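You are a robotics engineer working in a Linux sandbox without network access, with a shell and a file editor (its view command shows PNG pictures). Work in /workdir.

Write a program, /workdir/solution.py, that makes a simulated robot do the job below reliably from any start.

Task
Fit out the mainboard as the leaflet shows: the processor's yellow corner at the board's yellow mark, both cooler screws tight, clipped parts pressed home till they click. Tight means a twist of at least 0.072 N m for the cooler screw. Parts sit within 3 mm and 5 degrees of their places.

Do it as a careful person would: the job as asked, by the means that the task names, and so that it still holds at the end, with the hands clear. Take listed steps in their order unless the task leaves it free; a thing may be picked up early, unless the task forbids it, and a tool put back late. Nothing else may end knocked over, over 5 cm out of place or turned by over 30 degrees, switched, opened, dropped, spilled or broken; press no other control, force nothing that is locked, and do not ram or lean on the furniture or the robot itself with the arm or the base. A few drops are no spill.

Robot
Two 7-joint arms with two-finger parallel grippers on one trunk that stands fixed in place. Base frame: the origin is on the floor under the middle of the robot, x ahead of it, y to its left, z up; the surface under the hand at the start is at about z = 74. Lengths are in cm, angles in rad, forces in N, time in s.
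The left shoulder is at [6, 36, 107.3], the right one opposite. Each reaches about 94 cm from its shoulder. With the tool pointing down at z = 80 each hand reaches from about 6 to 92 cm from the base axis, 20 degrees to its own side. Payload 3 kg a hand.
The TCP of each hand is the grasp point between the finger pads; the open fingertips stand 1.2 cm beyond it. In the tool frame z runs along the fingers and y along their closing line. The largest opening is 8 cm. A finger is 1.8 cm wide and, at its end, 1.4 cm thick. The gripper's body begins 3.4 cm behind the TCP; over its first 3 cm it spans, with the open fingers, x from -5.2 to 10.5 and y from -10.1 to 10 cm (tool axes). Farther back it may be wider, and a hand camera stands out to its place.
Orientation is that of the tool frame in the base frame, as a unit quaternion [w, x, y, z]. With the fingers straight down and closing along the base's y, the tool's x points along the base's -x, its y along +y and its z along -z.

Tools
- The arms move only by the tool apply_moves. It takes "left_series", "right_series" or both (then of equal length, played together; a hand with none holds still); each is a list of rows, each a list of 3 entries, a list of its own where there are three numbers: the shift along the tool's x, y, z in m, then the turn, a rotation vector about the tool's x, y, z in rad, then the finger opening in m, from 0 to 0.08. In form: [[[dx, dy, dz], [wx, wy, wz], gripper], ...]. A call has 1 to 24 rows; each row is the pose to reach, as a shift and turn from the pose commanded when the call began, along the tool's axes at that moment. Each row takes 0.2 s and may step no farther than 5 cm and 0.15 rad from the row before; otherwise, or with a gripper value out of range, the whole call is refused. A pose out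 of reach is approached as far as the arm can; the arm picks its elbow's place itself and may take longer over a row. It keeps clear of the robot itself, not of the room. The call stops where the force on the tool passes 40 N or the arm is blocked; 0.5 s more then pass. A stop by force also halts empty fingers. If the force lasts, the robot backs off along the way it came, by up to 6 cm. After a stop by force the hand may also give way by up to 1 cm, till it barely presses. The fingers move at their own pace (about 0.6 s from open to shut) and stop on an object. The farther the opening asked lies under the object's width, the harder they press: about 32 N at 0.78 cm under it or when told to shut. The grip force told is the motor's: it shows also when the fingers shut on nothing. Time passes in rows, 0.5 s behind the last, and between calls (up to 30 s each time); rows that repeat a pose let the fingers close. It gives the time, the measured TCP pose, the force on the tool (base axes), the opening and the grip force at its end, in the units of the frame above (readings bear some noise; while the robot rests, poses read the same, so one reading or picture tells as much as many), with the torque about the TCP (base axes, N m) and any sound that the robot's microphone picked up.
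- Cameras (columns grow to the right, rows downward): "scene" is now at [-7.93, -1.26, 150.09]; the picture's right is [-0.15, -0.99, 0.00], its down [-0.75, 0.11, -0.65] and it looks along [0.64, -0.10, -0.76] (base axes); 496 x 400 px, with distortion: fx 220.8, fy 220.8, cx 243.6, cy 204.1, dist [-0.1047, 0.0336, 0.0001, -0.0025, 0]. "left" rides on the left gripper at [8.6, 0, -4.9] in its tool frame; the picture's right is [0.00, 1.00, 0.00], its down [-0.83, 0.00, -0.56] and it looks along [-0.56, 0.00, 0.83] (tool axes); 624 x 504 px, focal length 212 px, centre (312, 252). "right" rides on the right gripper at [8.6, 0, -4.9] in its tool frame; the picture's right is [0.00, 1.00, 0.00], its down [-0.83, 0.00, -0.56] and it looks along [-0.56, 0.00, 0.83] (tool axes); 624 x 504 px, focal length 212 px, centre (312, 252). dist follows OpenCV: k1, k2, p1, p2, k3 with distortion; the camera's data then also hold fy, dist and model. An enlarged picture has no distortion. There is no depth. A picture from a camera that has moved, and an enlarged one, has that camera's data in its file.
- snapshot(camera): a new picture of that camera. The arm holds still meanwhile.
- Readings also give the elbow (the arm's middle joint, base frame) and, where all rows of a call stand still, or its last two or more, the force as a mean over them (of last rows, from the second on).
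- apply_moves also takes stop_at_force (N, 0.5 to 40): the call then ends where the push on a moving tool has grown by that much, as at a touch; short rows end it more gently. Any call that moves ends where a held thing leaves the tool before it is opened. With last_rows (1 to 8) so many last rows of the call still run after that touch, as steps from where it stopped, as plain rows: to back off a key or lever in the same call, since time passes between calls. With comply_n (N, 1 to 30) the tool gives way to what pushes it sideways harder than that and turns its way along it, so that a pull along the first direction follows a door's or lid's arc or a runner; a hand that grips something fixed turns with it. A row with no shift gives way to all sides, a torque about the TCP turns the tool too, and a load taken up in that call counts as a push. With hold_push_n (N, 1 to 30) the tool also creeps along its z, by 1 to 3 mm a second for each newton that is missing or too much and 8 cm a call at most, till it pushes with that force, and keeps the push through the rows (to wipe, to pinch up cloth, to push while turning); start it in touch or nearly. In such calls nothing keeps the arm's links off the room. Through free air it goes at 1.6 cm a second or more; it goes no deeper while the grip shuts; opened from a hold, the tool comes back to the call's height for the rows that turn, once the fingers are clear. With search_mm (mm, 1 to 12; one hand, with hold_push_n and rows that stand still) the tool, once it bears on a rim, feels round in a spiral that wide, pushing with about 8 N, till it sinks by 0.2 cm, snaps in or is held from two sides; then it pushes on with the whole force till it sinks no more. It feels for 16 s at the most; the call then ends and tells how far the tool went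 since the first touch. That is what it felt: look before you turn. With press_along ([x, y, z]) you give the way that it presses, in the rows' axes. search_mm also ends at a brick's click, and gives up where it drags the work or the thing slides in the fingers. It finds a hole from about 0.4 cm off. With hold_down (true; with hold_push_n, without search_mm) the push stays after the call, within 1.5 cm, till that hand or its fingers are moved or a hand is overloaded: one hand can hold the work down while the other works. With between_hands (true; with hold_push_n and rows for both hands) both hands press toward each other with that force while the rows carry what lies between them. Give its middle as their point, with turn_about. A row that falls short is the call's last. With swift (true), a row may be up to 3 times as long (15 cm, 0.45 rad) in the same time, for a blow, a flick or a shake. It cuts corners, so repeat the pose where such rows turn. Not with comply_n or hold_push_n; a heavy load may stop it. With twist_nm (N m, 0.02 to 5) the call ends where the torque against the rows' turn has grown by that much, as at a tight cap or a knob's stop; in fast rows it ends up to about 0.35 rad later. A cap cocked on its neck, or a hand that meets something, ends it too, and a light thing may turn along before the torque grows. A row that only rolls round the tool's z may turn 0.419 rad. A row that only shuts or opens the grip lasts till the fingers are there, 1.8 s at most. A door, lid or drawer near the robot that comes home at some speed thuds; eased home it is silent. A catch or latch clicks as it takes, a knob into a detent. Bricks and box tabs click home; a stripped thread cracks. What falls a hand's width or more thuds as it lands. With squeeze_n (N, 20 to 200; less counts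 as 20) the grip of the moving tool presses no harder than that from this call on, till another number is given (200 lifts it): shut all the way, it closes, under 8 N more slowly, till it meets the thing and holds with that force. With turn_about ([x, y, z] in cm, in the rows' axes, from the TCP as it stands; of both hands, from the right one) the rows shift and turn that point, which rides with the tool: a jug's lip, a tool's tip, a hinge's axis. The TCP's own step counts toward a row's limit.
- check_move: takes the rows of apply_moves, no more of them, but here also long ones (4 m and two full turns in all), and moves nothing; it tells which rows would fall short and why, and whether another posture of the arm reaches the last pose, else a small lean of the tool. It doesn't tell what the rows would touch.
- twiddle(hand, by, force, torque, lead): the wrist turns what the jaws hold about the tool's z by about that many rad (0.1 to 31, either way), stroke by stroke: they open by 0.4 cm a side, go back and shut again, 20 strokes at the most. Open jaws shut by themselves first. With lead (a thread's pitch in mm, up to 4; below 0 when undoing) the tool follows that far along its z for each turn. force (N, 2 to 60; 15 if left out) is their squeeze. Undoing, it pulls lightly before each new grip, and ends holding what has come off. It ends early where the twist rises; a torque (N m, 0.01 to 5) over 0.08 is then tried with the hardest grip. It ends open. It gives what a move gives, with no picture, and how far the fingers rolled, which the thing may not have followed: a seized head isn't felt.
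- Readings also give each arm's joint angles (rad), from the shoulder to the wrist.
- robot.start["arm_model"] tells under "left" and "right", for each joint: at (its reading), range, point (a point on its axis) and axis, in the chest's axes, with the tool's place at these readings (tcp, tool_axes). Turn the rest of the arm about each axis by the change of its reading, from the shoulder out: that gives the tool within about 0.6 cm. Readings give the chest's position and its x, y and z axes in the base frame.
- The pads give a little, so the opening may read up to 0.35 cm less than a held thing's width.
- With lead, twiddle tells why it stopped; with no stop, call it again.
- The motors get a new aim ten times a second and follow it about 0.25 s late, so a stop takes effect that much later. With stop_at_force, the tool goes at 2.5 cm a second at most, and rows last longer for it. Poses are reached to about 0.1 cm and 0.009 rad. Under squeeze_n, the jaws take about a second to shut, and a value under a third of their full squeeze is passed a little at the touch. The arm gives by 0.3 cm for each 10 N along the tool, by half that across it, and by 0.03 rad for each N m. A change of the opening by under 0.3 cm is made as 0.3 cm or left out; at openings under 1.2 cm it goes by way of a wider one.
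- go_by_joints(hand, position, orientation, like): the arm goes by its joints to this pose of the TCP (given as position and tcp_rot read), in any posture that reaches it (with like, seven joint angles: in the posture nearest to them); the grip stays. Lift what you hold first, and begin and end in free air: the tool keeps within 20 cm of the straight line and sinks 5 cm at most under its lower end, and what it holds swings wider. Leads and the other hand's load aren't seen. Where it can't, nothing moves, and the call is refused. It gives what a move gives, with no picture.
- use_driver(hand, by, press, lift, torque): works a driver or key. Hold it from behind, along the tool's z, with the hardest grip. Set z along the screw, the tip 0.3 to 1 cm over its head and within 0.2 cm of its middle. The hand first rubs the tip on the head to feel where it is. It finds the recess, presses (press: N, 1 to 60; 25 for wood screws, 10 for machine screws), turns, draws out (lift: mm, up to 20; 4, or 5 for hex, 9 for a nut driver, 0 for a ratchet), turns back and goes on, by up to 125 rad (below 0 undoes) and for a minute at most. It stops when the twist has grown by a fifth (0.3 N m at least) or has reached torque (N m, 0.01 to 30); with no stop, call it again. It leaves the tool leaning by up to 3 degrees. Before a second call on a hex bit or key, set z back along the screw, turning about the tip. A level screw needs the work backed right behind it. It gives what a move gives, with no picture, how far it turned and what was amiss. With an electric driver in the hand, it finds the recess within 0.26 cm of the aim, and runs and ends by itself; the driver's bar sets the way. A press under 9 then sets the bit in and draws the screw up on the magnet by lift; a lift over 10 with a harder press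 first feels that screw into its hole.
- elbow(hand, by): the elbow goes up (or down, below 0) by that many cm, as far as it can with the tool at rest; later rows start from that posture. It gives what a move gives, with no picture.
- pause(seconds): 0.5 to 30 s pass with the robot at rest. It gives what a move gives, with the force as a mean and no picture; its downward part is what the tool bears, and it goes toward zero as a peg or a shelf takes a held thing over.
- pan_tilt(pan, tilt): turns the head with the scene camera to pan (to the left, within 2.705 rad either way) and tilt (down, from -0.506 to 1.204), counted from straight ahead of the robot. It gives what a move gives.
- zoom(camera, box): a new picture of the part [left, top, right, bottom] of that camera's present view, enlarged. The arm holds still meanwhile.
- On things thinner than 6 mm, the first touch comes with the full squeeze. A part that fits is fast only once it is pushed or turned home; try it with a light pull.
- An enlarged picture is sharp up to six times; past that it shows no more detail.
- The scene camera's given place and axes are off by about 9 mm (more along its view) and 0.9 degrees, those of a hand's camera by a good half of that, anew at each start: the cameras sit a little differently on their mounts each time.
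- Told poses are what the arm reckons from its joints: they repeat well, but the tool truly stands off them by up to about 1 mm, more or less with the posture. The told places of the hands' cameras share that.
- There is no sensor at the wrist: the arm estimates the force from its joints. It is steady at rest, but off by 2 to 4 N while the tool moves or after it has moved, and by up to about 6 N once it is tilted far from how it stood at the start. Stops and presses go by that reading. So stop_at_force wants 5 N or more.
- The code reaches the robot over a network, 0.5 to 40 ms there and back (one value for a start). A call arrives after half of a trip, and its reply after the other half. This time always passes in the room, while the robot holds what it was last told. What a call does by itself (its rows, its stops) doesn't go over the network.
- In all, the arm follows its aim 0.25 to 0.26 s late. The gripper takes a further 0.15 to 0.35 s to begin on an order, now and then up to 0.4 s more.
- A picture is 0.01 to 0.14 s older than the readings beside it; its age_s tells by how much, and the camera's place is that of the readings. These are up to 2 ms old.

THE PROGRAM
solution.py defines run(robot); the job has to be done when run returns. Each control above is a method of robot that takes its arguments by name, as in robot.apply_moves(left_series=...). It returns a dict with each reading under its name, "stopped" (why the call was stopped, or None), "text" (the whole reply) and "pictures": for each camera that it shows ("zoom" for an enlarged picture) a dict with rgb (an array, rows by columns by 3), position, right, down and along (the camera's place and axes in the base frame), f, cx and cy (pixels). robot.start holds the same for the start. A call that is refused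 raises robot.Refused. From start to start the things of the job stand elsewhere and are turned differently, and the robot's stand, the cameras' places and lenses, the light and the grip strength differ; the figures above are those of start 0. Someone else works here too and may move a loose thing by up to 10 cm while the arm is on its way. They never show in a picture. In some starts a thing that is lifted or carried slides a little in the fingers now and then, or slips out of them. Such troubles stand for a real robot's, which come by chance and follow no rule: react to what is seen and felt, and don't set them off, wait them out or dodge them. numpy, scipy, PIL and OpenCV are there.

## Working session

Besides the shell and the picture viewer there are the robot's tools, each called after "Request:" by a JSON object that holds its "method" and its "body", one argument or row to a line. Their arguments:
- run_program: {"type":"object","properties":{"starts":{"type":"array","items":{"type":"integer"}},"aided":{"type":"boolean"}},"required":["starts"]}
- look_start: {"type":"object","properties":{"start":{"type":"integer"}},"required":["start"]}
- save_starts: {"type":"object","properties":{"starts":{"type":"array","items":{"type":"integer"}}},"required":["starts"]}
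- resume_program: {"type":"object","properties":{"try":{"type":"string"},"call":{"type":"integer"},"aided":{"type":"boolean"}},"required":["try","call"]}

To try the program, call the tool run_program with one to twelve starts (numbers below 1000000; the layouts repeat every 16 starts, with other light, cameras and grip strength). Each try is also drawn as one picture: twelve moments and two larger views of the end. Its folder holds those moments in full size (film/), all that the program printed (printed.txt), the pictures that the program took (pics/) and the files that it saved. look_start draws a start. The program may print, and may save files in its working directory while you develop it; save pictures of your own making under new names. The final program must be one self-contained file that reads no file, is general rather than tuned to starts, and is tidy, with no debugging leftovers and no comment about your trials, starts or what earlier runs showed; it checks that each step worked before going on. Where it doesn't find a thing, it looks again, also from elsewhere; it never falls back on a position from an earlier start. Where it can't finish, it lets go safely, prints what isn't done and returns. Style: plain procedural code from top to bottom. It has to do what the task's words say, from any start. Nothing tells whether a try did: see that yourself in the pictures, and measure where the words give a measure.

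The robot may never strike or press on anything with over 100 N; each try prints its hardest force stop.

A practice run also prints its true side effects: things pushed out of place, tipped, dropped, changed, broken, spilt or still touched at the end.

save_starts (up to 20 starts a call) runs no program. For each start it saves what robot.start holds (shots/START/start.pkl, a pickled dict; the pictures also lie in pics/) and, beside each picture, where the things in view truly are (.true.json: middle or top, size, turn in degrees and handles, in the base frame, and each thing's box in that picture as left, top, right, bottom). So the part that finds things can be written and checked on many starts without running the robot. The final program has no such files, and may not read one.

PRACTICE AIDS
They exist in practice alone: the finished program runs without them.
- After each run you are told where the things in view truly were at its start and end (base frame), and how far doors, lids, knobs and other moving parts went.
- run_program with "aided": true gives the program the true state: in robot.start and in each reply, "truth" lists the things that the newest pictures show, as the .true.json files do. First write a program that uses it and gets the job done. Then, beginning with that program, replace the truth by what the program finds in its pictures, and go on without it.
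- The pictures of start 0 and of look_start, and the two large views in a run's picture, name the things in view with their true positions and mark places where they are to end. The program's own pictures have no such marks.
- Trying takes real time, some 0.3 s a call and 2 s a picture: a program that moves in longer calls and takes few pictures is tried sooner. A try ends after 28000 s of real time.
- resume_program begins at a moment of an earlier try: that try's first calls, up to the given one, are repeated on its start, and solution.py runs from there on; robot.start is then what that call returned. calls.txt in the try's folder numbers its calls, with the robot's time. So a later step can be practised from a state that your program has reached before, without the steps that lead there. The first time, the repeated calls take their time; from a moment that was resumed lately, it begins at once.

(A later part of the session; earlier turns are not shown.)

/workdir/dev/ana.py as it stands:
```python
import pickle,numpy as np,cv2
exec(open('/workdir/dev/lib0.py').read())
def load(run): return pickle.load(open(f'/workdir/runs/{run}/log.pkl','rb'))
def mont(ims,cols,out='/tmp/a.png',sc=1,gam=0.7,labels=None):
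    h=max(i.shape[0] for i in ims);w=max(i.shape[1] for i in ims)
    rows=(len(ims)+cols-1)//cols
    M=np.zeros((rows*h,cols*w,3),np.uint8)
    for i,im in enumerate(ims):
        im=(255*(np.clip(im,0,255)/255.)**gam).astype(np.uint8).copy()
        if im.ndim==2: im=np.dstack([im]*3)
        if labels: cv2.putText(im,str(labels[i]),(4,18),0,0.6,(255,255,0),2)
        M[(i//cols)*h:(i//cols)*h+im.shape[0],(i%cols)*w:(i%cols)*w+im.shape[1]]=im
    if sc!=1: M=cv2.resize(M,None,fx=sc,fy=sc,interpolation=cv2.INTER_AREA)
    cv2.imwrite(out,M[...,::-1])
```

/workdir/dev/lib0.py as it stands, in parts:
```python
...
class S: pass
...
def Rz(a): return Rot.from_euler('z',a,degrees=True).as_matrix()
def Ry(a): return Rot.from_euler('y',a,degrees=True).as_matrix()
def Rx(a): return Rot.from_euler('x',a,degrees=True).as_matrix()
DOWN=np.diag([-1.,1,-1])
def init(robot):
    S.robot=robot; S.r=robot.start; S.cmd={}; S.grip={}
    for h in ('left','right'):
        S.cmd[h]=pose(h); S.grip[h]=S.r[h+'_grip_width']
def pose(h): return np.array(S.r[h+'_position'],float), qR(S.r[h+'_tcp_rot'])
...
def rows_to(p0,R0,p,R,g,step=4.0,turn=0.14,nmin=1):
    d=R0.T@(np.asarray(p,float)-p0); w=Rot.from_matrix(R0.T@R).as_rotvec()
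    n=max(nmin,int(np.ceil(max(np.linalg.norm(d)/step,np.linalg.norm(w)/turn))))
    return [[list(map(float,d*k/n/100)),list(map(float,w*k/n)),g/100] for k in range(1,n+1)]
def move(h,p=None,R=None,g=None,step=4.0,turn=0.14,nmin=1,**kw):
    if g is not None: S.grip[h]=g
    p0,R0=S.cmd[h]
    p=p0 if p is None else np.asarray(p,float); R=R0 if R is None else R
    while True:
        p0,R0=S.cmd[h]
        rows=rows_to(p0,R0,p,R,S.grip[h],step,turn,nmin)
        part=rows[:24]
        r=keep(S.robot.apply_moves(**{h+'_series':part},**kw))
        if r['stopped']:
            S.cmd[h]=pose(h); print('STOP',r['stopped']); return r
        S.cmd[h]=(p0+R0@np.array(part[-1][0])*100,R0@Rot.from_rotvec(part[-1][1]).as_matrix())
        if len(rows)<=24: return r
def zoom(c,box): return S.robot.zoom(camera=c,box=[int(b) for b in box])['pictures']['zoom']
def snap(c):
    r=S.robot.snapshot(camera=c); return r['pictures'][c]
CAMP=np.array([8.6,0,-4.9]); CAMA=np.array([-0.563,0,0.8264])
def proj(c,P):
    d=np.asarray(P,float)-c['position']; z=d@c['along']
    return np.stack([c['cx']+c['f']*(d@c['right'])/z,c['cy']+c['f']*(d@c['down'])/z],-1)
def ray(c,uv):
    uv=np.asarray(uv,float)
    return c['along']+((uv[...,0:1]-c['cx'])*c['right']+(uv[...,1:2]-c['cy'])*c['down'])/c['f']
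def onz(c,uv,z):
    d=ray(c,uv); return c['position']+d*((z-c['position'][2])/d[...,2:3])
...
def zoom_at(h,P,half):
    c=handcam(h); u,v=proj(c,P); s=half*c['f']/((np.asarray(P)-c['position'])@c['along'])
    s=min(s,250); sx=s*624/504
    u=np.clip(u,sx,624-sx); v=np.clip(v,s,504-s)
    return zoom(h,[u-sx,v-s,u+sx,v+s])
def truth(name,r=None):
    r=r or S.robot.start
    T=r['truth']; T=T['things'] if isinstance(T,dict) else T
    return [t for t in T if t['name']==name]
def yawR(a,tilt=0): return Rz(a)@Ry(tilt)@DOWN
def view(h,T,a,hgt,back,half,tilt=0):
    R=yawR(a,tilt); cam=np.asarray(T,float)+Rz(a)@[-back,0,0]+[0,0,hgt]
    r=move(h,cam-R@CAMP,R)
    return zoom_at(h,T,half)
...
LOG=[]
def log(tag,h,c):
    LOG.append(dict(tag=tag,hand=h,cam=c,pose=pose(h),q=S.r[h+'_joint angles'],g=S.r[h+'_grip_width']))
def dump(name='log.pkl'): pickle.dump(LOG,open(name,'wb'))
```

View /tmp/a.png

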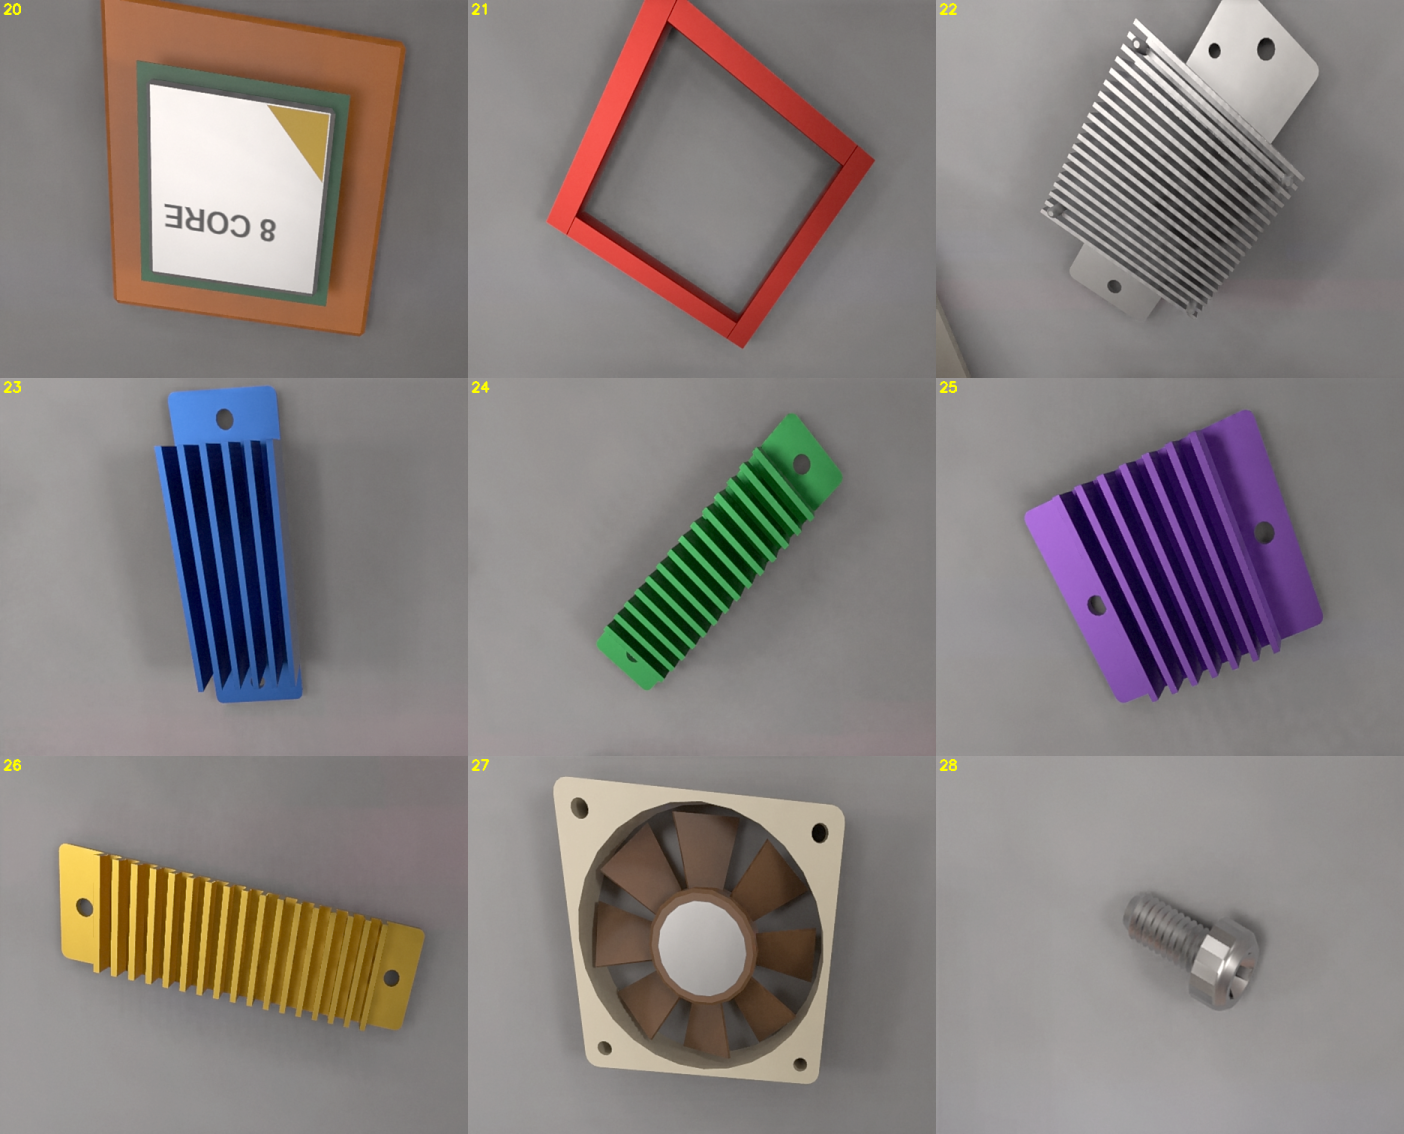

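View /tmp/b.png

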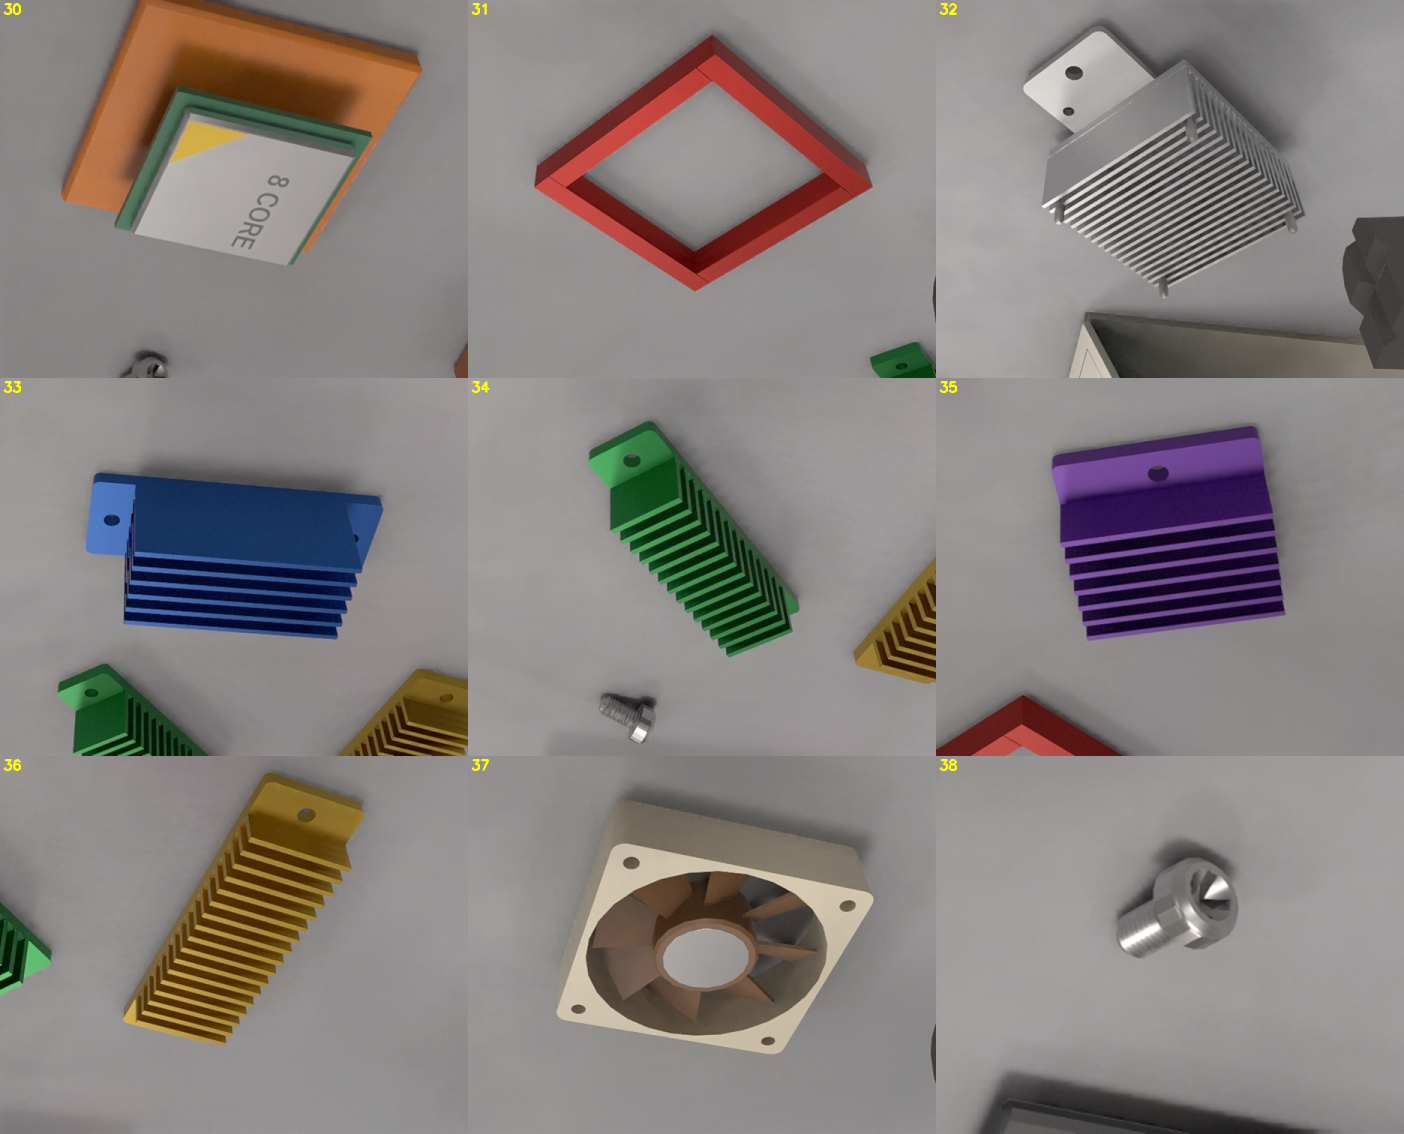

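View /tmp/c.png

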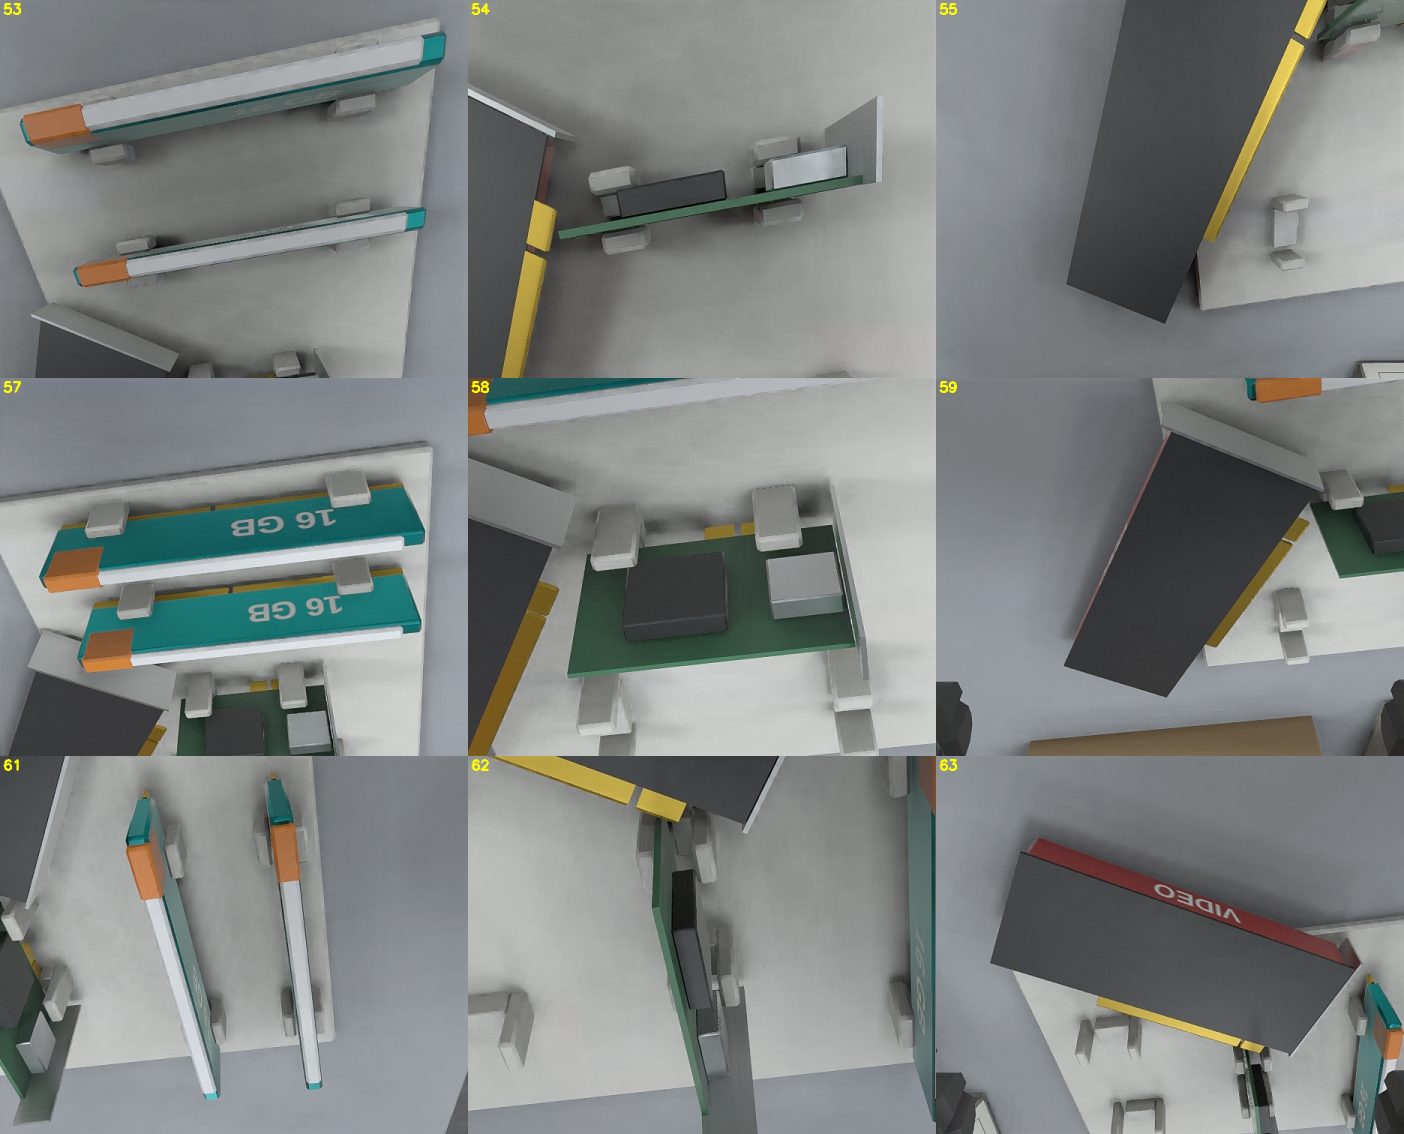

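```bash
cd /workdir/dev; cat >> ana.py <<'E'
from scipy.spatial import cKDTree
from scipy.optimize import least_squares
def dots(c,z=75.,rad=0.075):
    im=c['rgb'].astype(np.float32)
    y=(im[...,0]+im[...,1])/2-im[...,2]
    dist=(z-c['position'][2])/ray(c,[312,252])[2]
    s=max(rad*c['f']/dist/1.3,0.9)
    g=cv2.GaussianBlur(y,(0,0),s)-cv2.GaussianBlur(y,(0,0),2.2*s)
    k=int(2*s)*2+1
    m=(g==cv2.dilate(g,np.ones((k,k))))&(g>4)
    v,u=np.nonzero(m); b=int(3*s)+2
    ok=(u>b)&(v>b)&(u<g.shape[1]-b)&(v<g.shape[0]-b);u=u[ok];v=v[ok]
    gx=(g[v,u+1]-g[v,u-1])/2;gy=(g[v+1,u]-g[v-1,u])/2
    xx=g[v,u+1]+g[v,u-1]-2*g[v,u];yy=g[v+1,u]+g[v-1,u]-2*g[v,u];xy=(g[v+1,u+1]+g[v-1,u-1]-g[v+1,u-1]-g[v-1,u+1])/4
    det=xx*yy-xy*xy; ok=det>0.16*(xx+yy)**2
    du=-(yy*gx-xy*gy)/np.where(ok,det,1);dv=-(xx*gy-xy*gx)/np.where(ok,det,1)
    return np.c_[u+du+0.5,v+dv+0.5][ok]
def camR(c): return np.c_[c['right'],c['down'],c['along']]
def corr(c,e):
    R=camR(c);U,_,V=np.linalg.svd(R);R=U@V
    d=dict(c);d['position']=c['position']+R@e[:3];R=R@Rot.from_rotvec(e[3:6]).as_matrix()
    d['right'],d['down'],d['along']=R.T
    if len(e)>6: d['f']=c['f']*(1+e[6])
    return d
E
cat > ba.py <<'E'
exec(open('/workdir/dev/ana.py').read())
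L=load('007_start0')
V=[l for l in L if l['tag'].startswith('board')]
D=[dots(l['cam']) for l in V]
print([len(d) for d in D])
XY=[onz(l['cam'],d,75)[:,:2] for l,d in zip(V,D)]
def align(P,ref):
    t=cKDTree(ref);best=None
    for sc in np.arange(0.95,1.051,0.01):
      for a in np.radians([-1,0,1]):
        c=P.mean(0);M=sc*np.array([[np.cos(a),-np.sin(a)],[np.sin(a),np.cos(a)]]);Q=(P-c)@M.T+c
        d=(ref[None]-Q[:,None]).reshape(-1,2);d=d[(abs(d)<2).all(1)]
        H,xe,ye=np.histogram2d(d[:,0],d[:,1],bins=80,range=[[-2,2],[-2,2]]);H=cv2.GaussianBlur(H,(0,0),1.2)
        i,j=np.unravel_index(H.argmax(),H.shape)
        if best is None or H.max()>best[0]: best=(H.max(),Q+[xe[i]+.025,ye[j]+.025])
    Q=best[1]
    for thr in (0.2,0.15,0.1,0.08):
        dd,ii=t.query(Q);ok=dd<thr
        Hm,_=cv2.findHomography(P[ok],ref[ii[ok]],0);Q=cv2.perspectiveTransform(P[None],Hm)[0]
    dd,ii=t.query(Q);return Q,ii,dd<0.08
ref=XY[5].copy()
obs=[]
for k in [5,0,10,15]+[i for i in range(len(V)) if i not in (5,0,10,15)]:
    Q,ii,ok=align(XY[k],ref)
    print(k,ok.sum(),len(ok),end=' | ')
    dd,_=cKDTree(ref).query(Q)
    for j in range(len(Q)):
        if ok[j]: obs.append((k,ii[j],*D[k][j]))
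        elif dd[j]>0.15: obs.append((k,len(ref),*D[k][j])); ref=np.vstack([ref,Q[j]])
obs=np.array(obs);cnt=np.bincount(obs[:,1].astype(int));good=np.nonzero(cnt>=5)[0];mp=-np.ones(len(cnt),int);mp[good]=range(len(good))
obs=obs[mp[obs[:,1].astype(int)]>=0];vi=obs[:,0].astype(int);pi=mp[obs[:,1].astype(int)];uv=obs[:,2:]
print('\n',len(good),len(obs))
nv=len(V)
def cams(x):
    out=[]
    for k,l in enumerate(V):
        e=x[0:7] if l['hand']=='left' else x[7:14]
        c=corr(l['cam'],e); c=corr(c,x[15+6*k:21+6*k]); out.append(c)
    return out
def res(x,full=False):
    C=cams(x);P=np.zeros((len(obs),2));w=np.zeros(len(obs))
    for k in range(nv):
        m=vi==k;X=onz(C[k],uv[m],x[14]);P[m]=X[:,:2];w[m]=C[k]['f']/np.linalg.norm(X-C[k]['position'],axis=1)
    M=np.c_[np.bincount(pi,P[:,0]*w*w),np.bincount(pi,P[:,1]*w*w)]/np.bincount(pi,w*w)[:,None]
    r=(P-M[pi])*w[:,None]
    if full: return r,M,P
    pr=(x[15:].reshape(-1,6)/[.03,.03,.03,.001,.001,.001]).ravel()*0.3
    return np.r_[r.ravel(),pr,x[13]*300]
x=np.zeros(15+6*nv);x[14]=75
s=least_squares(res,x,loss='soft_l1',f_scale=0.5,x_scale='jac');x=s.x
np.set_printoptions(precision=4,suppress=True,linewidth=150)
r,M,P=res(x,True);print('rms px',np.median(np.linalg.norm(r,axis=1)),x[:7],x[7:14],x[14]);print(x[15:].reshape(-1,6))
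e=np.linalg.norm(P-M[pi],axis=1);med=np.array([np.median(e[pi==i]) for i in range(len(M))])
print(np.sort(med)[::10])
pickle.dump(dict(x=x,M=M,med=med,cnt=np.bincount(pi),cams=cams(x)),open('ba0.pkl','wb'))
E
time python3 ba.py
```

```text
[203, 67, 78, 60, 66, 216, 63, 88, 60, 85, 195, 49, 70, 55, 79, 187, 53, 74, 63, 81, 203, 221, 199]
5 216 216 | 0 170 203 | 10 177 195 | 15 163 187 | 1 57 67 | 2 73 78 | 3 51 60 | 4 62 66 | 6 56 63 | 7 86 88 | 8 52 60 | 9 76 85 | 11 48 49 | 12 68 70 | 13 49 55 | 14 72 79 | 16 51 53 | 17 72 74 | 18 54 63 | 19 71 81 | 20 195 203 | 21 176 221 | 22 170 199 | 
 199 2191
rms px 0.05892238933804425 [-0.0717 -0.3443  0.5481  0.0053  0.0031  0.002  -0.0002] [-0.119  -0.7605  1.5814 -0.      0.001   0.0045 -0.0003] 74.47502985992566
[[-0.0018 -0.0095 -0.005   0.0005  0.0008  0.0001]
 [-0.0071 -0.0224  0.0274  0.0006  0.0001  0.0001]
 [ 0.0058 -0.0202  0.0113  0.0003  0.0003  0.0001]
 [ 0.0082 -0.0087 -0.0212  0.0001 -0.0001  0.0003]
 [ 0.0132 -0.0026  0.0149  0.0001  0.0004  0.0002]
 [-0.0109 -0.0185  0.0017  0.0006 -0.      0.0001]
 [-0.0165 -0.0001  0.015   0.0004 -0.0003 -0.0001]
 [ 0.015   0.0117  0.0123  0.0002 -0.0005  0.0001]
 [-0.     -0.0102  0.0046  0.0011 -0.0002 -0.001 ]
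 [ 0.0013  0.0045  0.0066  0.0001 -0.0002  0.0002]
 [ 0.001   0.0279 -0.0251 -0.     -0.      0.0007]
 [-0.0309  0.0116  0.0154 -0.0005 -0.0009 -0.0004]
 [-0.006  -0.0093 -0.0123 -0.0004  0.0005  0.0005]
 [ 0.0001 -0.0323 -0.041  -0.      0.0002 -0.0009]
 [-0.0066  0.0298 -0.     -0.0002 -0.0002 -0.0004]
 [-0.002   0.0172  0.0154 -0.0004  0.0001  0.0003]
 [ 0.0058  0.0141 -0.0115 -0.0004 -0.0001 -0.    ]
 [ 0.0071  0.0024 -0.0032 -0.0005  0.0002  0.    ]
 [-0.0026 -0.0089  0.0016 -0.0008 -0.0003 -0.0003]
 [ 0.0252  0.0255 -0.015  -0.0007  0.0002  0.0004]
 [ 0.0603  0.0333  0.0251  0.0001 -0.0001  0.0002]
 [-0.021  -0.0022  0.015   0.0003  0.     -0.0001]
 [-0.0207 -0.0297 -0.0544 -0.0004  0.     -0.0001]]
[0.0009 0.0013 0.0015 0.0016 0.0017 0.0018 0.002  0.002  0.0021 0.0022 0.0024 0.0026 0.0027 0.0029 0.0032 0.0039 0.0042 0.0056 0.0083 0.0154]
real	0m9.440s
user	0m13.476s
sys	0m0.203s
```

```bash
cd /workdir/dev; cat > e1.py <<'E'
def viewR(h,T,R,dist,half,up=10):
    a=R@np.array([-np.sin(np.radians(34.3-up)),0,np.cos(np.radians(34.3-up))])
    move(h,np.asarray(T)-dist*a-R@CAMP,R)
    return zoom_at(h,T,half)
def run(robot):
    init(robot)
    B=np.array(truth('bare mainboard')[0]['centre']);B[2]=75.5
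    for h,sg in (('left',-1),('right',1)):
        o='right' if h=='left' else 'left'
        move(o,[45,sg*45,105])
        for a,t,ro in ((0,0,0),(0,40,0),(0,-25,0),(0,15,30),(0,15,-30),(sg*90,0,0),(sg*90,35,0),(sg*170,10,0),(sg*90,-20,0)):
            log('board',h,viewR(h,B,Rz(a)@Rx(ro)@Ry(t)@DOWN,26,12))
        move(h,None,DOWN)
    if abs(B[0]-58.6)<.2:
        move('right',[45,-45,105])
        move('left',[50,0,100],yawR(0))
        for g in (8,4,0):
            move('left',g=g)
            log('fing','left',snap('left'))
        move('left',g=3)
        log('fing','left',zoom('left',[200,290,424,470]))
        R=Rz(90)@Ry(-55)@DOWN
        for ya in (0,-90,-180):
            move('left',None,yawR(ya))
            T=np.array([50,0,103]); move('right',T-np.array([0,30,0])-R@CAMP,R)
            log('gr','right',zoom_at('right',T+[0,0,3],13))
            log('gr','right',zoom_at('right',T-[0,0,1],4))
            LOG[-1]['lp']=LOG[-2]['lp']=pose('left')
    dump()
E
cat lib0.py e1.py > ../solution.py
```

```text
(no output)
```

Request:
{"method": "run_program", "body": {
  "starts": [0,1],
  "aided": true
}}

```text
start 0: the program ran to its end; ended at 81 s after 62 calls; force stops 0; side effects: none; picture: runs/008_start0/film.png
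truly, at the start (base frame, cm): bare mainboard middle [58.6, -14.3, 76.1], turned 173.0 degrees; processor middle [49.0, 10.0, 75.7], turned -98.0 degrees; socket frame middle [48.8, 25.1, 74.4], turned 145.0 degrees; processor cooler middle [77.3, 13.7, 75.8], turned 142.0 degrees; tall regulator heat sink middle [58.9, 24.4, 75.1], turned 93.0 degrees; low regulator heat sink middle [58.6, 15.9, 74.7], turned 134.0 degrees; chipset heat sink middle [50.0, 34.4, 74.6], turned -69.0 degrees; drive heat sink middle [65.2, 15.9, 74.5], turned -102.0 degrees; cooler screw middle [58.1, 9.4, 74.4], turned 166.0 degrees; cooler screw middle [48.7, 1.4, 74.4], turned -116.0 degrees; cooler fan middle [73.0, 31.4, 74.7], turned 85.0 degrees; memory stick middle [48.7, -44.0, 76.3], turned -171.0 degrees; memory stick middle [53.1, -43.4, 76.3], turned -171.0 degrees; video card middle [64.0, -52.2, 75.6], turned -22.0 degrees; network card middle [59.1, -43.0, 77.6], turned -81.0 degrees; processor rest middle [49.0, 10.0, 74.7], turned -98.0 degrees
truly, at the end (base frame, cm): bare mainboard middle [58.6, -14.3, 76.1], turned 173.0 degrees; processor middle [49.0, 10.0, 75.7], turned -98.0 degrees; socket frame middle [48.8, 25.1, 74.4], turned 145.0 degrees; processor cooler middle [77.3, 13.7, 75.8], turned 142.0 degrees; tall regulator heat sink middle [58.9, 24.4, 75.1], turned 93.0 degrees; low regulator heat sink middle [58.6, 15.9, 74.7], turned 134.0 degrees; chipset heat sink middle [50.0, 34.4, 74.6], turned -69.0 degrees; drive heat sink middle [65.2, 15.9, 74.5], turned -102.0 degrees; cooler screw middle [58.1, 9.4, 74.4], turned 166.0 degrees; cooler screw middle [48.7, 1.4, 74.4], turned -116.0 degrees; cooler fan middle [73.0, 31.4, 74.7], turned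 85.0 degrees; memory stick middle [48.7, -44.0, 76.3], turned -171.0 degrees; memory stick middle [53.1, -43.4, 76.3], turned -171.0 degrees; video card middle [64.0, -52.2, 75.6], turned -22.0 degrees; network card middle [59.1, -43.0, 77.6], turned -81.0 degrees; processor rest middle [49.0, 10.0, 74.7], turned -98.0 degrees

start 1: the program ran to its end; ended at 80 s after 62 calls; force stops 0; side effects: none; picture: runs/008_start1/film.png
truly, at the start (base frame, cm): bare mainboard middle [58.8, -0.1, 76.1], turned 86.0 degrees; processor middle [47.0, 18.7, 75.7], turned -103.0 degrees; socket frame middle [51.2, 41.6, 74.4], turned -92.0 degrees; processor cooler middle [69.2, 34.4, 75.8], turned -98.0 degrees; tall regulator heat sink middle [54.9, 51.5, 75.1], turned -6.0 degrees; low regulator heat sink middle [53.5, 28.8, 74.7], turned -72.0 degrees; chipset heat sink middle [66.8, 45.5, 74.6], turned -90.0 degrees; drive heat sink middle [45.3, 29.3, 74.5], turned -134.0 degrees; cooler fan middle [78.4, 21.5, 74.7], turned -105.0 degrees; memory stick middle [46.8, -24.0, 76.3], turned -180.0 degrees; memory stick middle [51.2, -24.0, 76.3], turned -180.0 degrees; video card middle [71.6, -22.3, 75.5], turned -142.0 degrees; network card middle [57.2, -24.5, 77.6], turned -90.0 degrees; processor rest middle [47.0, 18.7, 74.7], turned -103.0 degrees; screw block middle [60.3, 19.5, 74.7], turned 0.0 degrees; card holder middle [57.2, -25.0, 75.4], turned -90.0 degrees
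truly, at the end (base frame, cm): bare mainboard middle [58.8, -0.1, 76.1], turned 86.0 degrees; processor middle [47.0, 18.7, 75.7], turned -103.0 degrees; socket frame middle [51.2, 41.6, 74.4], turned -92.0 degrees; processor cooler middle [69.2, 34.4, 75.8], turned -98.0 degrees; tall regulator heat sink middle [54.9, 51.5, 75.1], turned -6.0 degrees; low regulator heat sink middle [53.5, 28.8, 74.7], turned -72.0 degrees; chipset heat sink middle [66.8, 45.5, 74.6], turned -90.0 degrees; drive heat sink middle [45.3, 29.3, 74.5], turned -134.0 degrees; cooler fan middle [78.4, 21.5, 74.7], turned -105.0 degrees; memory stick middle [46.8, -24.0, 76.3], turned -180.0 degrees; memory stick middle [51.2, -24.0, 76.3], turned -180.0 degrees; video card middle [71.6, -22.3, 75.5], turned -142.0 degrees; network card middle [57.2, -24.5, 77.6], turned -90.0 degrees; processor rest middle [47.0, 18.7, 74.7], turned -103.0 degrees; card holder middle [57.2, -25.0, 75.4], turned -90.0 degrees; screw block middle [60.3, 19.5, 74.7], turned 0.0 degrees
truly, parts that move: way bar (green end pushed in: it drives in; red: o slides from -5 (shut) to 5 (open) mm: 5 at the start, 5 to 5 on the way, 5 at the end
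```

```bash
cd /workdir; python3 - <<'E'
exec(open('/workdir/dev/ana.py').read())
L=load('008_start0')
idx=list(range(18,28))
idx=[18,20,21,22,23,24,25,26,27]
mont([L[i]['cam']['rgb'] for i in idx],3,labels=idx,sc=0.8,gam=0.6)
E
```

```text
(no output)
```

View /tmp/a.png

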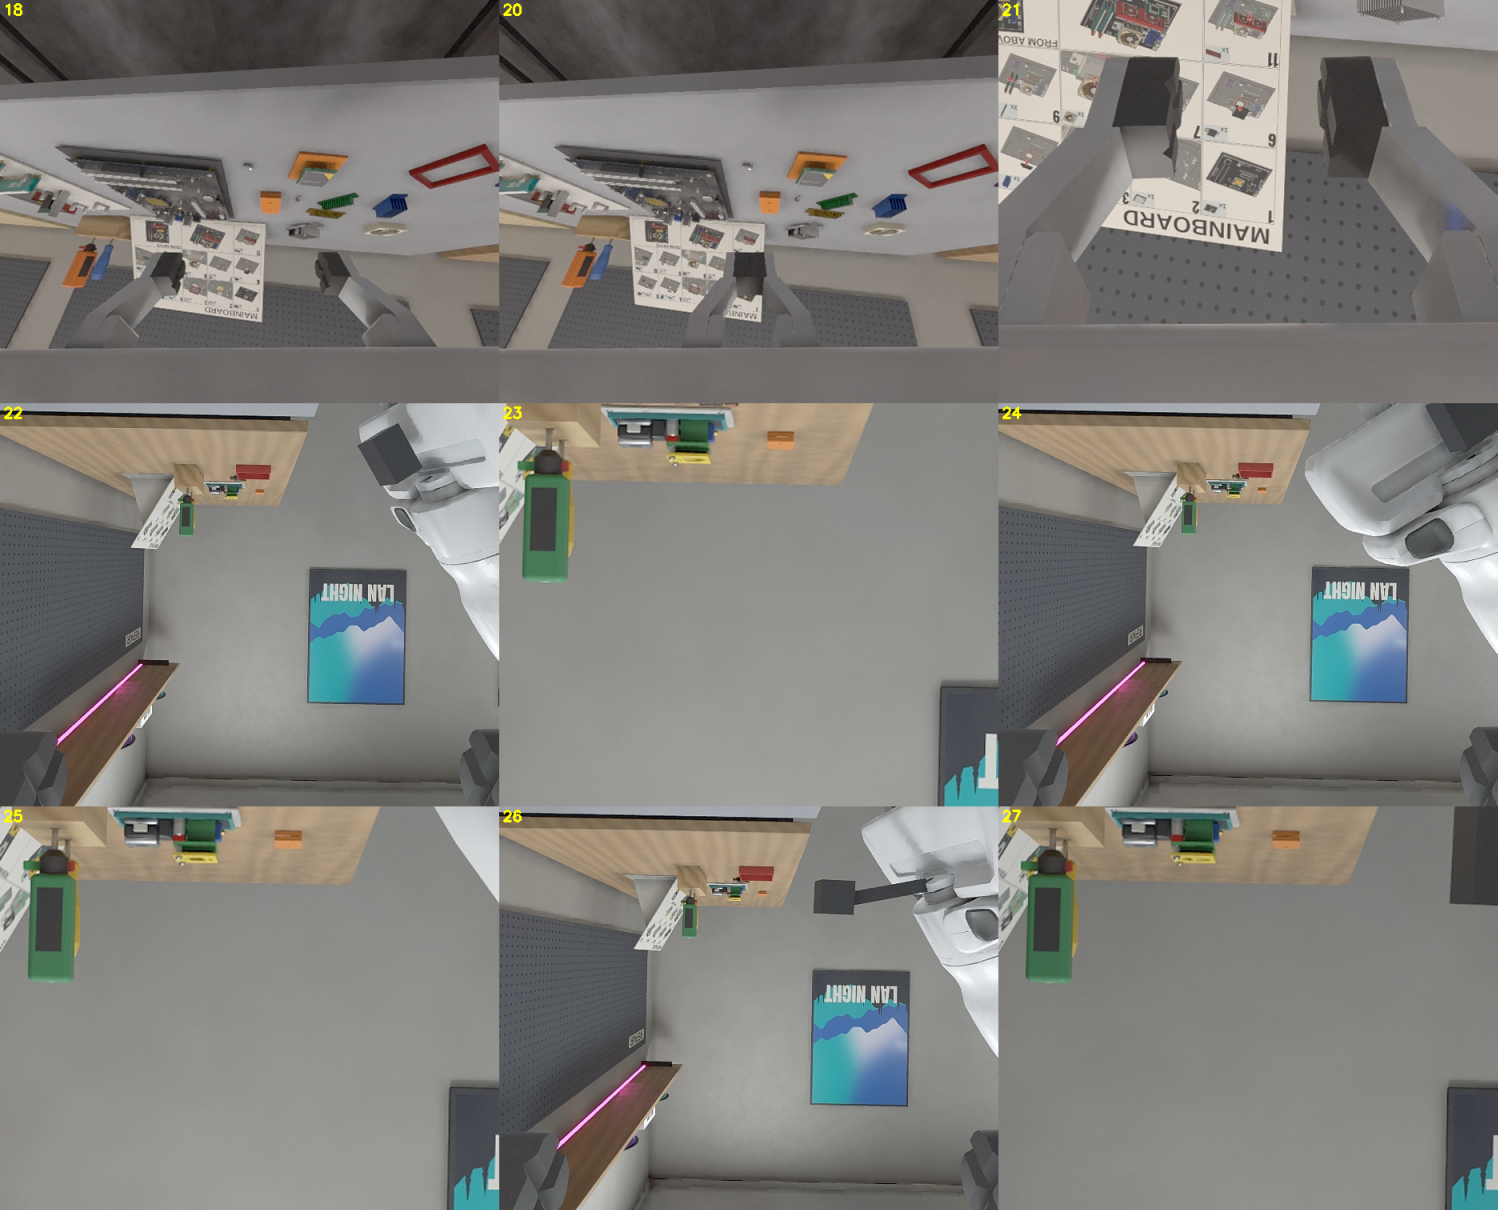

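```bash
cd /workdir; python3 - <<'E'
exec(open('/workdir/dev/ana.py').read())
np.set_printoptions(precision=2,suppress=True,linewidth=150)
L=load('008_start0')
for i,l in enumerate(L[:22]): print(i,l['hand'],l['pose'][0],Rot.from_matrix(l['pose'][1]@DOWN.T).as_euler('ZXY',degrees=True),np.array(l['q']))
E
cat runs/008_start0/calls.txt | head -30
```

```text
0 left [ 56.46 -14.33  94.35] [0.11 0.11 0.11] [ 0.63  0.65  0.2   1.48 -0.14  1.04  0.86]
1 left [ 62.06 -14.29  92.98] [-0.23 -0.04 17.61] [ 0.61  1.2   0.23  0.51 -0.01  1.68  0.72]
2 left [ 43.23 -14.26  85.62] [ -0.2   -0.16 -47.29] [ 1.84  0.72 -0.88  2.11 -0.91  0.28  2.05]
3 left [ 51.6  -21.06  89.06] [ 10.96  19.29 -20.51] [ 1.22  0.92 -0.34  1.19 -0.2   1.23  1.2 ]
4 left [53.64 -2.53 87.32] [-25.09 -29.92 -24.71] [-0.24  0.65  0.91  2.29  0.28 -0.08 -0.17]
5 left [48.98 -9.29 88.65] [-92.58  33.35  -6.93] [ 1.44  0.49 -0.68  2.21 -0.69  0.06 -0.07]
6 left [ 49.1  -20.56  87.84] [-92.52  33.04  28.49] [ 1.41  0.92 -0.47  1.34 -0.38  1.17 -0.2 ]
7 left [ 47.82 -11.48  88.25] [-177.9    11.14   42.2 ] [ 1.49  0.53 -0.69  2.1  -1.3   0.2  -0.81]
8 left [50.81 -3.24 86.48] [-92.31  33.23 -26.73] [ 1.15  0.58 -0.6   2.35 -0.65 -0.57 -0.3 ]
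9 right [ 56.53 -14.36  94.3 ] [-0.  0.  0.] [ 0.24  0.18  0.16  2.2  -0.04  0.76  0.43]
10 right [ 68.58 -14.34  91.41] [-0.11 -0.04 38.68] [0.21 1.16 0.15 0.61 0.06 2.02 0.33]
11 right [ 48.34 -14.35  91.32] [  0.25   0.06 -26.49] [ 0.38  0.01 -0.01  2.62 -1.12  0.18  1.46]
12 right [ 61.03 -23.66  91.61] [ 0.77 29.97 13.59] [-0.09  0.38  0.18  1.99  0.53  1.07 -0.32]
13 right [61.   -5.05 91.57] [ -0.76 -29.75  13.71] [ 0.57  0.74  0.04  1.34 -0.28  1.57  0.76]
14 right [ 58.11 -16.53  94.19] [90.   -1.54 -0.08] [ 0.08  0.19  0.28  2.2  -0.09  0.74 -1.15]
15 right [58.14 -5.35 91.94] [89.87 -1.48 34.82] [ 0.48  0.57  0.23  1.67 -0.6   1.38 -0.6 ]
16 right [ 56.93 -14.12  94.23] [170.11  -0.16  11.16] [-0.01  0.15  0.42  2.3  -0.32  0.56 -2.31]
17 right [ 58.1  -22.7   92.27] [ 90.07  -1.49 -20.04] [-0.18  0.18  0.37  2.31  0.48  0.63 -1.77]
18 left [40.07  3.92 87.48] [ -6.37  -5.63 -33.51] [ 1.99  0.51 -0.92  2.4   2.2  -0.1  -1.08]
19 left [40.07  3.92 87.47] [ -6.37  -5.63 -33.51] [ 1.99  0.51 -0.92  2.4   2.2  -0.1  -1.08]
20 left [40.07  3.92 87.48] [ -6.37  -5.63 -33.51] [ 1.99  0.51 -0.92  2.4   2.2  -0.1  -1.08]
21 left [40.07  3.92 87.48] [ -6.37  -5.63 -33.51] [ 1.99  0.51 -0.92  2.4   2.2  -0.1  -1.08]
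1 2.5 s apply_moves
2 4.6 s apply_moves
3 4.6 s zoom
4 6.2 s apply_moves
5 6.2 s zoom
6 8.9 s apply_moves
7 8.9 s zoom
8 10.7 s apply_moves
9 10.7 s zoom
10 13.0 s apply_moves
11 13.0 s zoom
12 16.1 s apply_moves
13 16.1 s zoom
14 17.6 s apply_moves
15 17.6 s zoom
16 20.4 s apply_moves
17 20.4 s zoom
18 23.3 s apply_moves
19 23.3 s zoom
20 26.3 s apply_moves
21 30.8 s apply_moves
22 33.9 s apply_moves
23 33.9 s zoom
24 35.6 s apply_moves
25 35.6 s zoom
26 39.1 s apply_moves
27 39.1 s zoom
28 42.1 s apply_moves
29 42.1 s zoom
30 45.0 s apply_moves
```

```bash
cd /workdir/dev; cat > ba2.py <<'E'
exec(open('/workdir/dev/ana.py').read())
np.set_printoptions(precision=4,suppress=True,linewidth=150)
b0=pickle.load(open('ba0.pkl','rb'))
M0=b0['M'][(b0['med']<0.006)]
print(len(M0))
def align(P,ref,angs,rng=3):
    t=cKDTree(ref);best=None
    for sc in (0.93,0.95,0.97,0.99,1.01,1.03):
      for a in np.radians(angs):
        c=P.mean(0);M=sc*np.array([[np.cos(a),-np.sin(a)],[np.sin(a),np.cos(a)]]);Q=(P-c)@M.T+c
        d=(ref[None]-Q[:,None]).reshape(-1,2);d=d[(abs(d)<rng).all(1)]
        H,xe,ye=np.histogram2d(d[:,0],d[:,1],bins=int(rng*20),range=[[-rng,rng],[-rng,rng]]);H=cv2.GaussianBlur(H,(0,0),1.0)
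        i,j=np.unravel_index(H.argmax(),H.shape)
        if best is None or H.max()>best[0]: best=(H.max(),Q+[xe[i]+.05,ye[j]+.05])
    Q=best[1]
    for thr in (0.25,0.2,0.15,0.1,0.08):
        dd,ii=t.query(Q);ok=dd<thr
        Hm,_=cv2.findHomography(P[ok],ref[ii[ok]],cv2.RANSAC,thr/2);Q=cv2.perspectiveTransform(P[None],Hm)[0]
    dd,ii=t.query(Q);return Q,ii,dd<0.06
def R2(a): a=np.radians(a);return np.array([[np.cos(a),-np.sin(a)],[np.sin(a),np.cos(a)]])
Mb=(M0-[58.6,-14.3])@R2(173)
for run,c0,yaw in (('008_start0',[58.6,-14.3],173),('008_start1',[58.8,-0.1],86)):
  L=[l for l in load(run) if l['tag']=='board']
  ref=Mb@R2(yaw).T+c0
  for h in ('left','right'):
    V=[l for l in L if l['hand']==h];O=[]
    for l in V:
        d=dots(l['cam'],75.5)
        try: Q,ii,ok=align(onz(l['cam'],d,75.5)[:,:2],ref,[-1,0,1])
        except Exception as e: continue
        print(ok.sum(),end=' ')
        if ok.sum()>30: O.append((l['cam'],d[ok],Mb[ii[ok]]))
    def res(x):
        r=[]
        for k,(c,uv,m) in enumerate(O):
            cc=corr(corr(c,x[:6]),x[11+6*k:17+6*k])
            P=np.c_[x[10]*m@R2(x[9]).T+x[6:8],np.full(len(m),x[8])]
            r.append((proj(cc,P)-uv).ravel())
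        return np.r_[np.concatenate(r),(x[11:].reshape(-1,6)/[.03,.03,.03,.001,.001,.001]).ravel()*0.1]
    x=np.zeros(11+6*len(O));x[6:11]=[*c0,75.5,yaw,1]
    x=least_squares(res,x,loss='soft_l1',f_scale=.3,x_scale='jac').x
    print('\n',run,h,x[:11],np.median(abs(res(x))));print(np.std(x[11:].reshape(-1,6),axis=0))
E
python3 ba2.py
```

```text
173
158 164 59 129 126 148 152 165 131 
 008_start0 left [ -0.071    0.3185  -0.5205   0.0057   0.0035   0.0018  58.622  -14.2913  75.6008 173.0217   1.0059] 0.04771699088287562
[0.0133 0.0117 0.0136 0.001  0.0006 0.0006]
158 165 135 156 164 161 168 156 149 
 008_start0 right [ -0.0506  -0.1749   0.4555   0.0002   0.0009   0.0043  58.4985 -14.2892  75.4889 173.0131   1.0102] 0.04063413177311759
[0.0173 0.0107 0.0102 0.0007 0.0003 0.0007]
164 167 136 150 148 157 163 164 140 
 008_start1 left [-0.2693  0.9073 -1.5227  0.0008  0.0049  0.0029 58.8146 -0.1243 75.6325 86.2186  1.0406] 0.05073066128848325
[0.0213 0.0266 0.0206 0.0017 0.0016 0.0016]
162 166 133 147 147 147 167 164 132 
 008_start1 right [-0.0864  0.1666  0.3007 -0.0075 -0.0058 -0.002  58.7447 -0.0672 75.461  86.2121  1.0002] 0.04831368506874867
[0.0152 0.026  0.0221 0.0011 0.0017 0.0005]
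```

```bash
cd /workdir/dev; python3 - <<'E'
s=open('lib0.py').read()
s=s.replace("""        if len(rows)<=24: return r
""","""        pm,Rm=pose(h)
        if np.linalg.norm(pm-S.cmd[h][0])>0.4 or Rot.from_matrix(Rm.T@S.cmd[h][1]).magnitude()>0.02:
            print('SHORT',h,pm,S.cmd[h][0],r['text'][:300]); S.cmd[h]=(pm,Rm); return r
        if len(rows)<=24: return r
""")
open('lib0.py','w').write(s)
E
cat > e1.py <<'E'
def run(robot):
    init(robot)
    v=truth('video card')[0]; T=np.array(v['centre'])
    move('left',[45,35,105])
    for a,hg,back in ((0,25,0),(0,20,20),(90,20,20),(-70,20,18)):
        log('video','right',view('right',T,a,hg,back,12))
    if abs(v['tilt']-53)<2:
        move('right',[45,-45,105],DOWN)
        move('left',[50,0,100],yawR(0),g=3)
        R=Rz(90)@Ry(-55)@DOWN
        for ya in (0,-90,-180):
            move('left',None,yawR(ya))
            T=np.array([50,0,103]); move('right',T-np.array([0,30,0])-R@CAMP,R)
            log('gr','right',zoom_at('right',T+[0,0,3],13))
            log('gr','right',zoom_at('right',T-[0,0,2],4))
            LOG[-1]['lp']=LOG[-2]['lp']=pose('left')
        move('right',[45,-45,105],DOWN)
        p0,R0=S.cmd['left']
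        for P in ([70,20,90],[95,20,80]):
            r=robot.check_move(left_series=[rows_to(p0,R0,P,DOWN,3)[-1]]); print(r.keys(),r)
    dump()
E
cat lib0.py e1.py > ../solution.py
```

```text
(no output)
```

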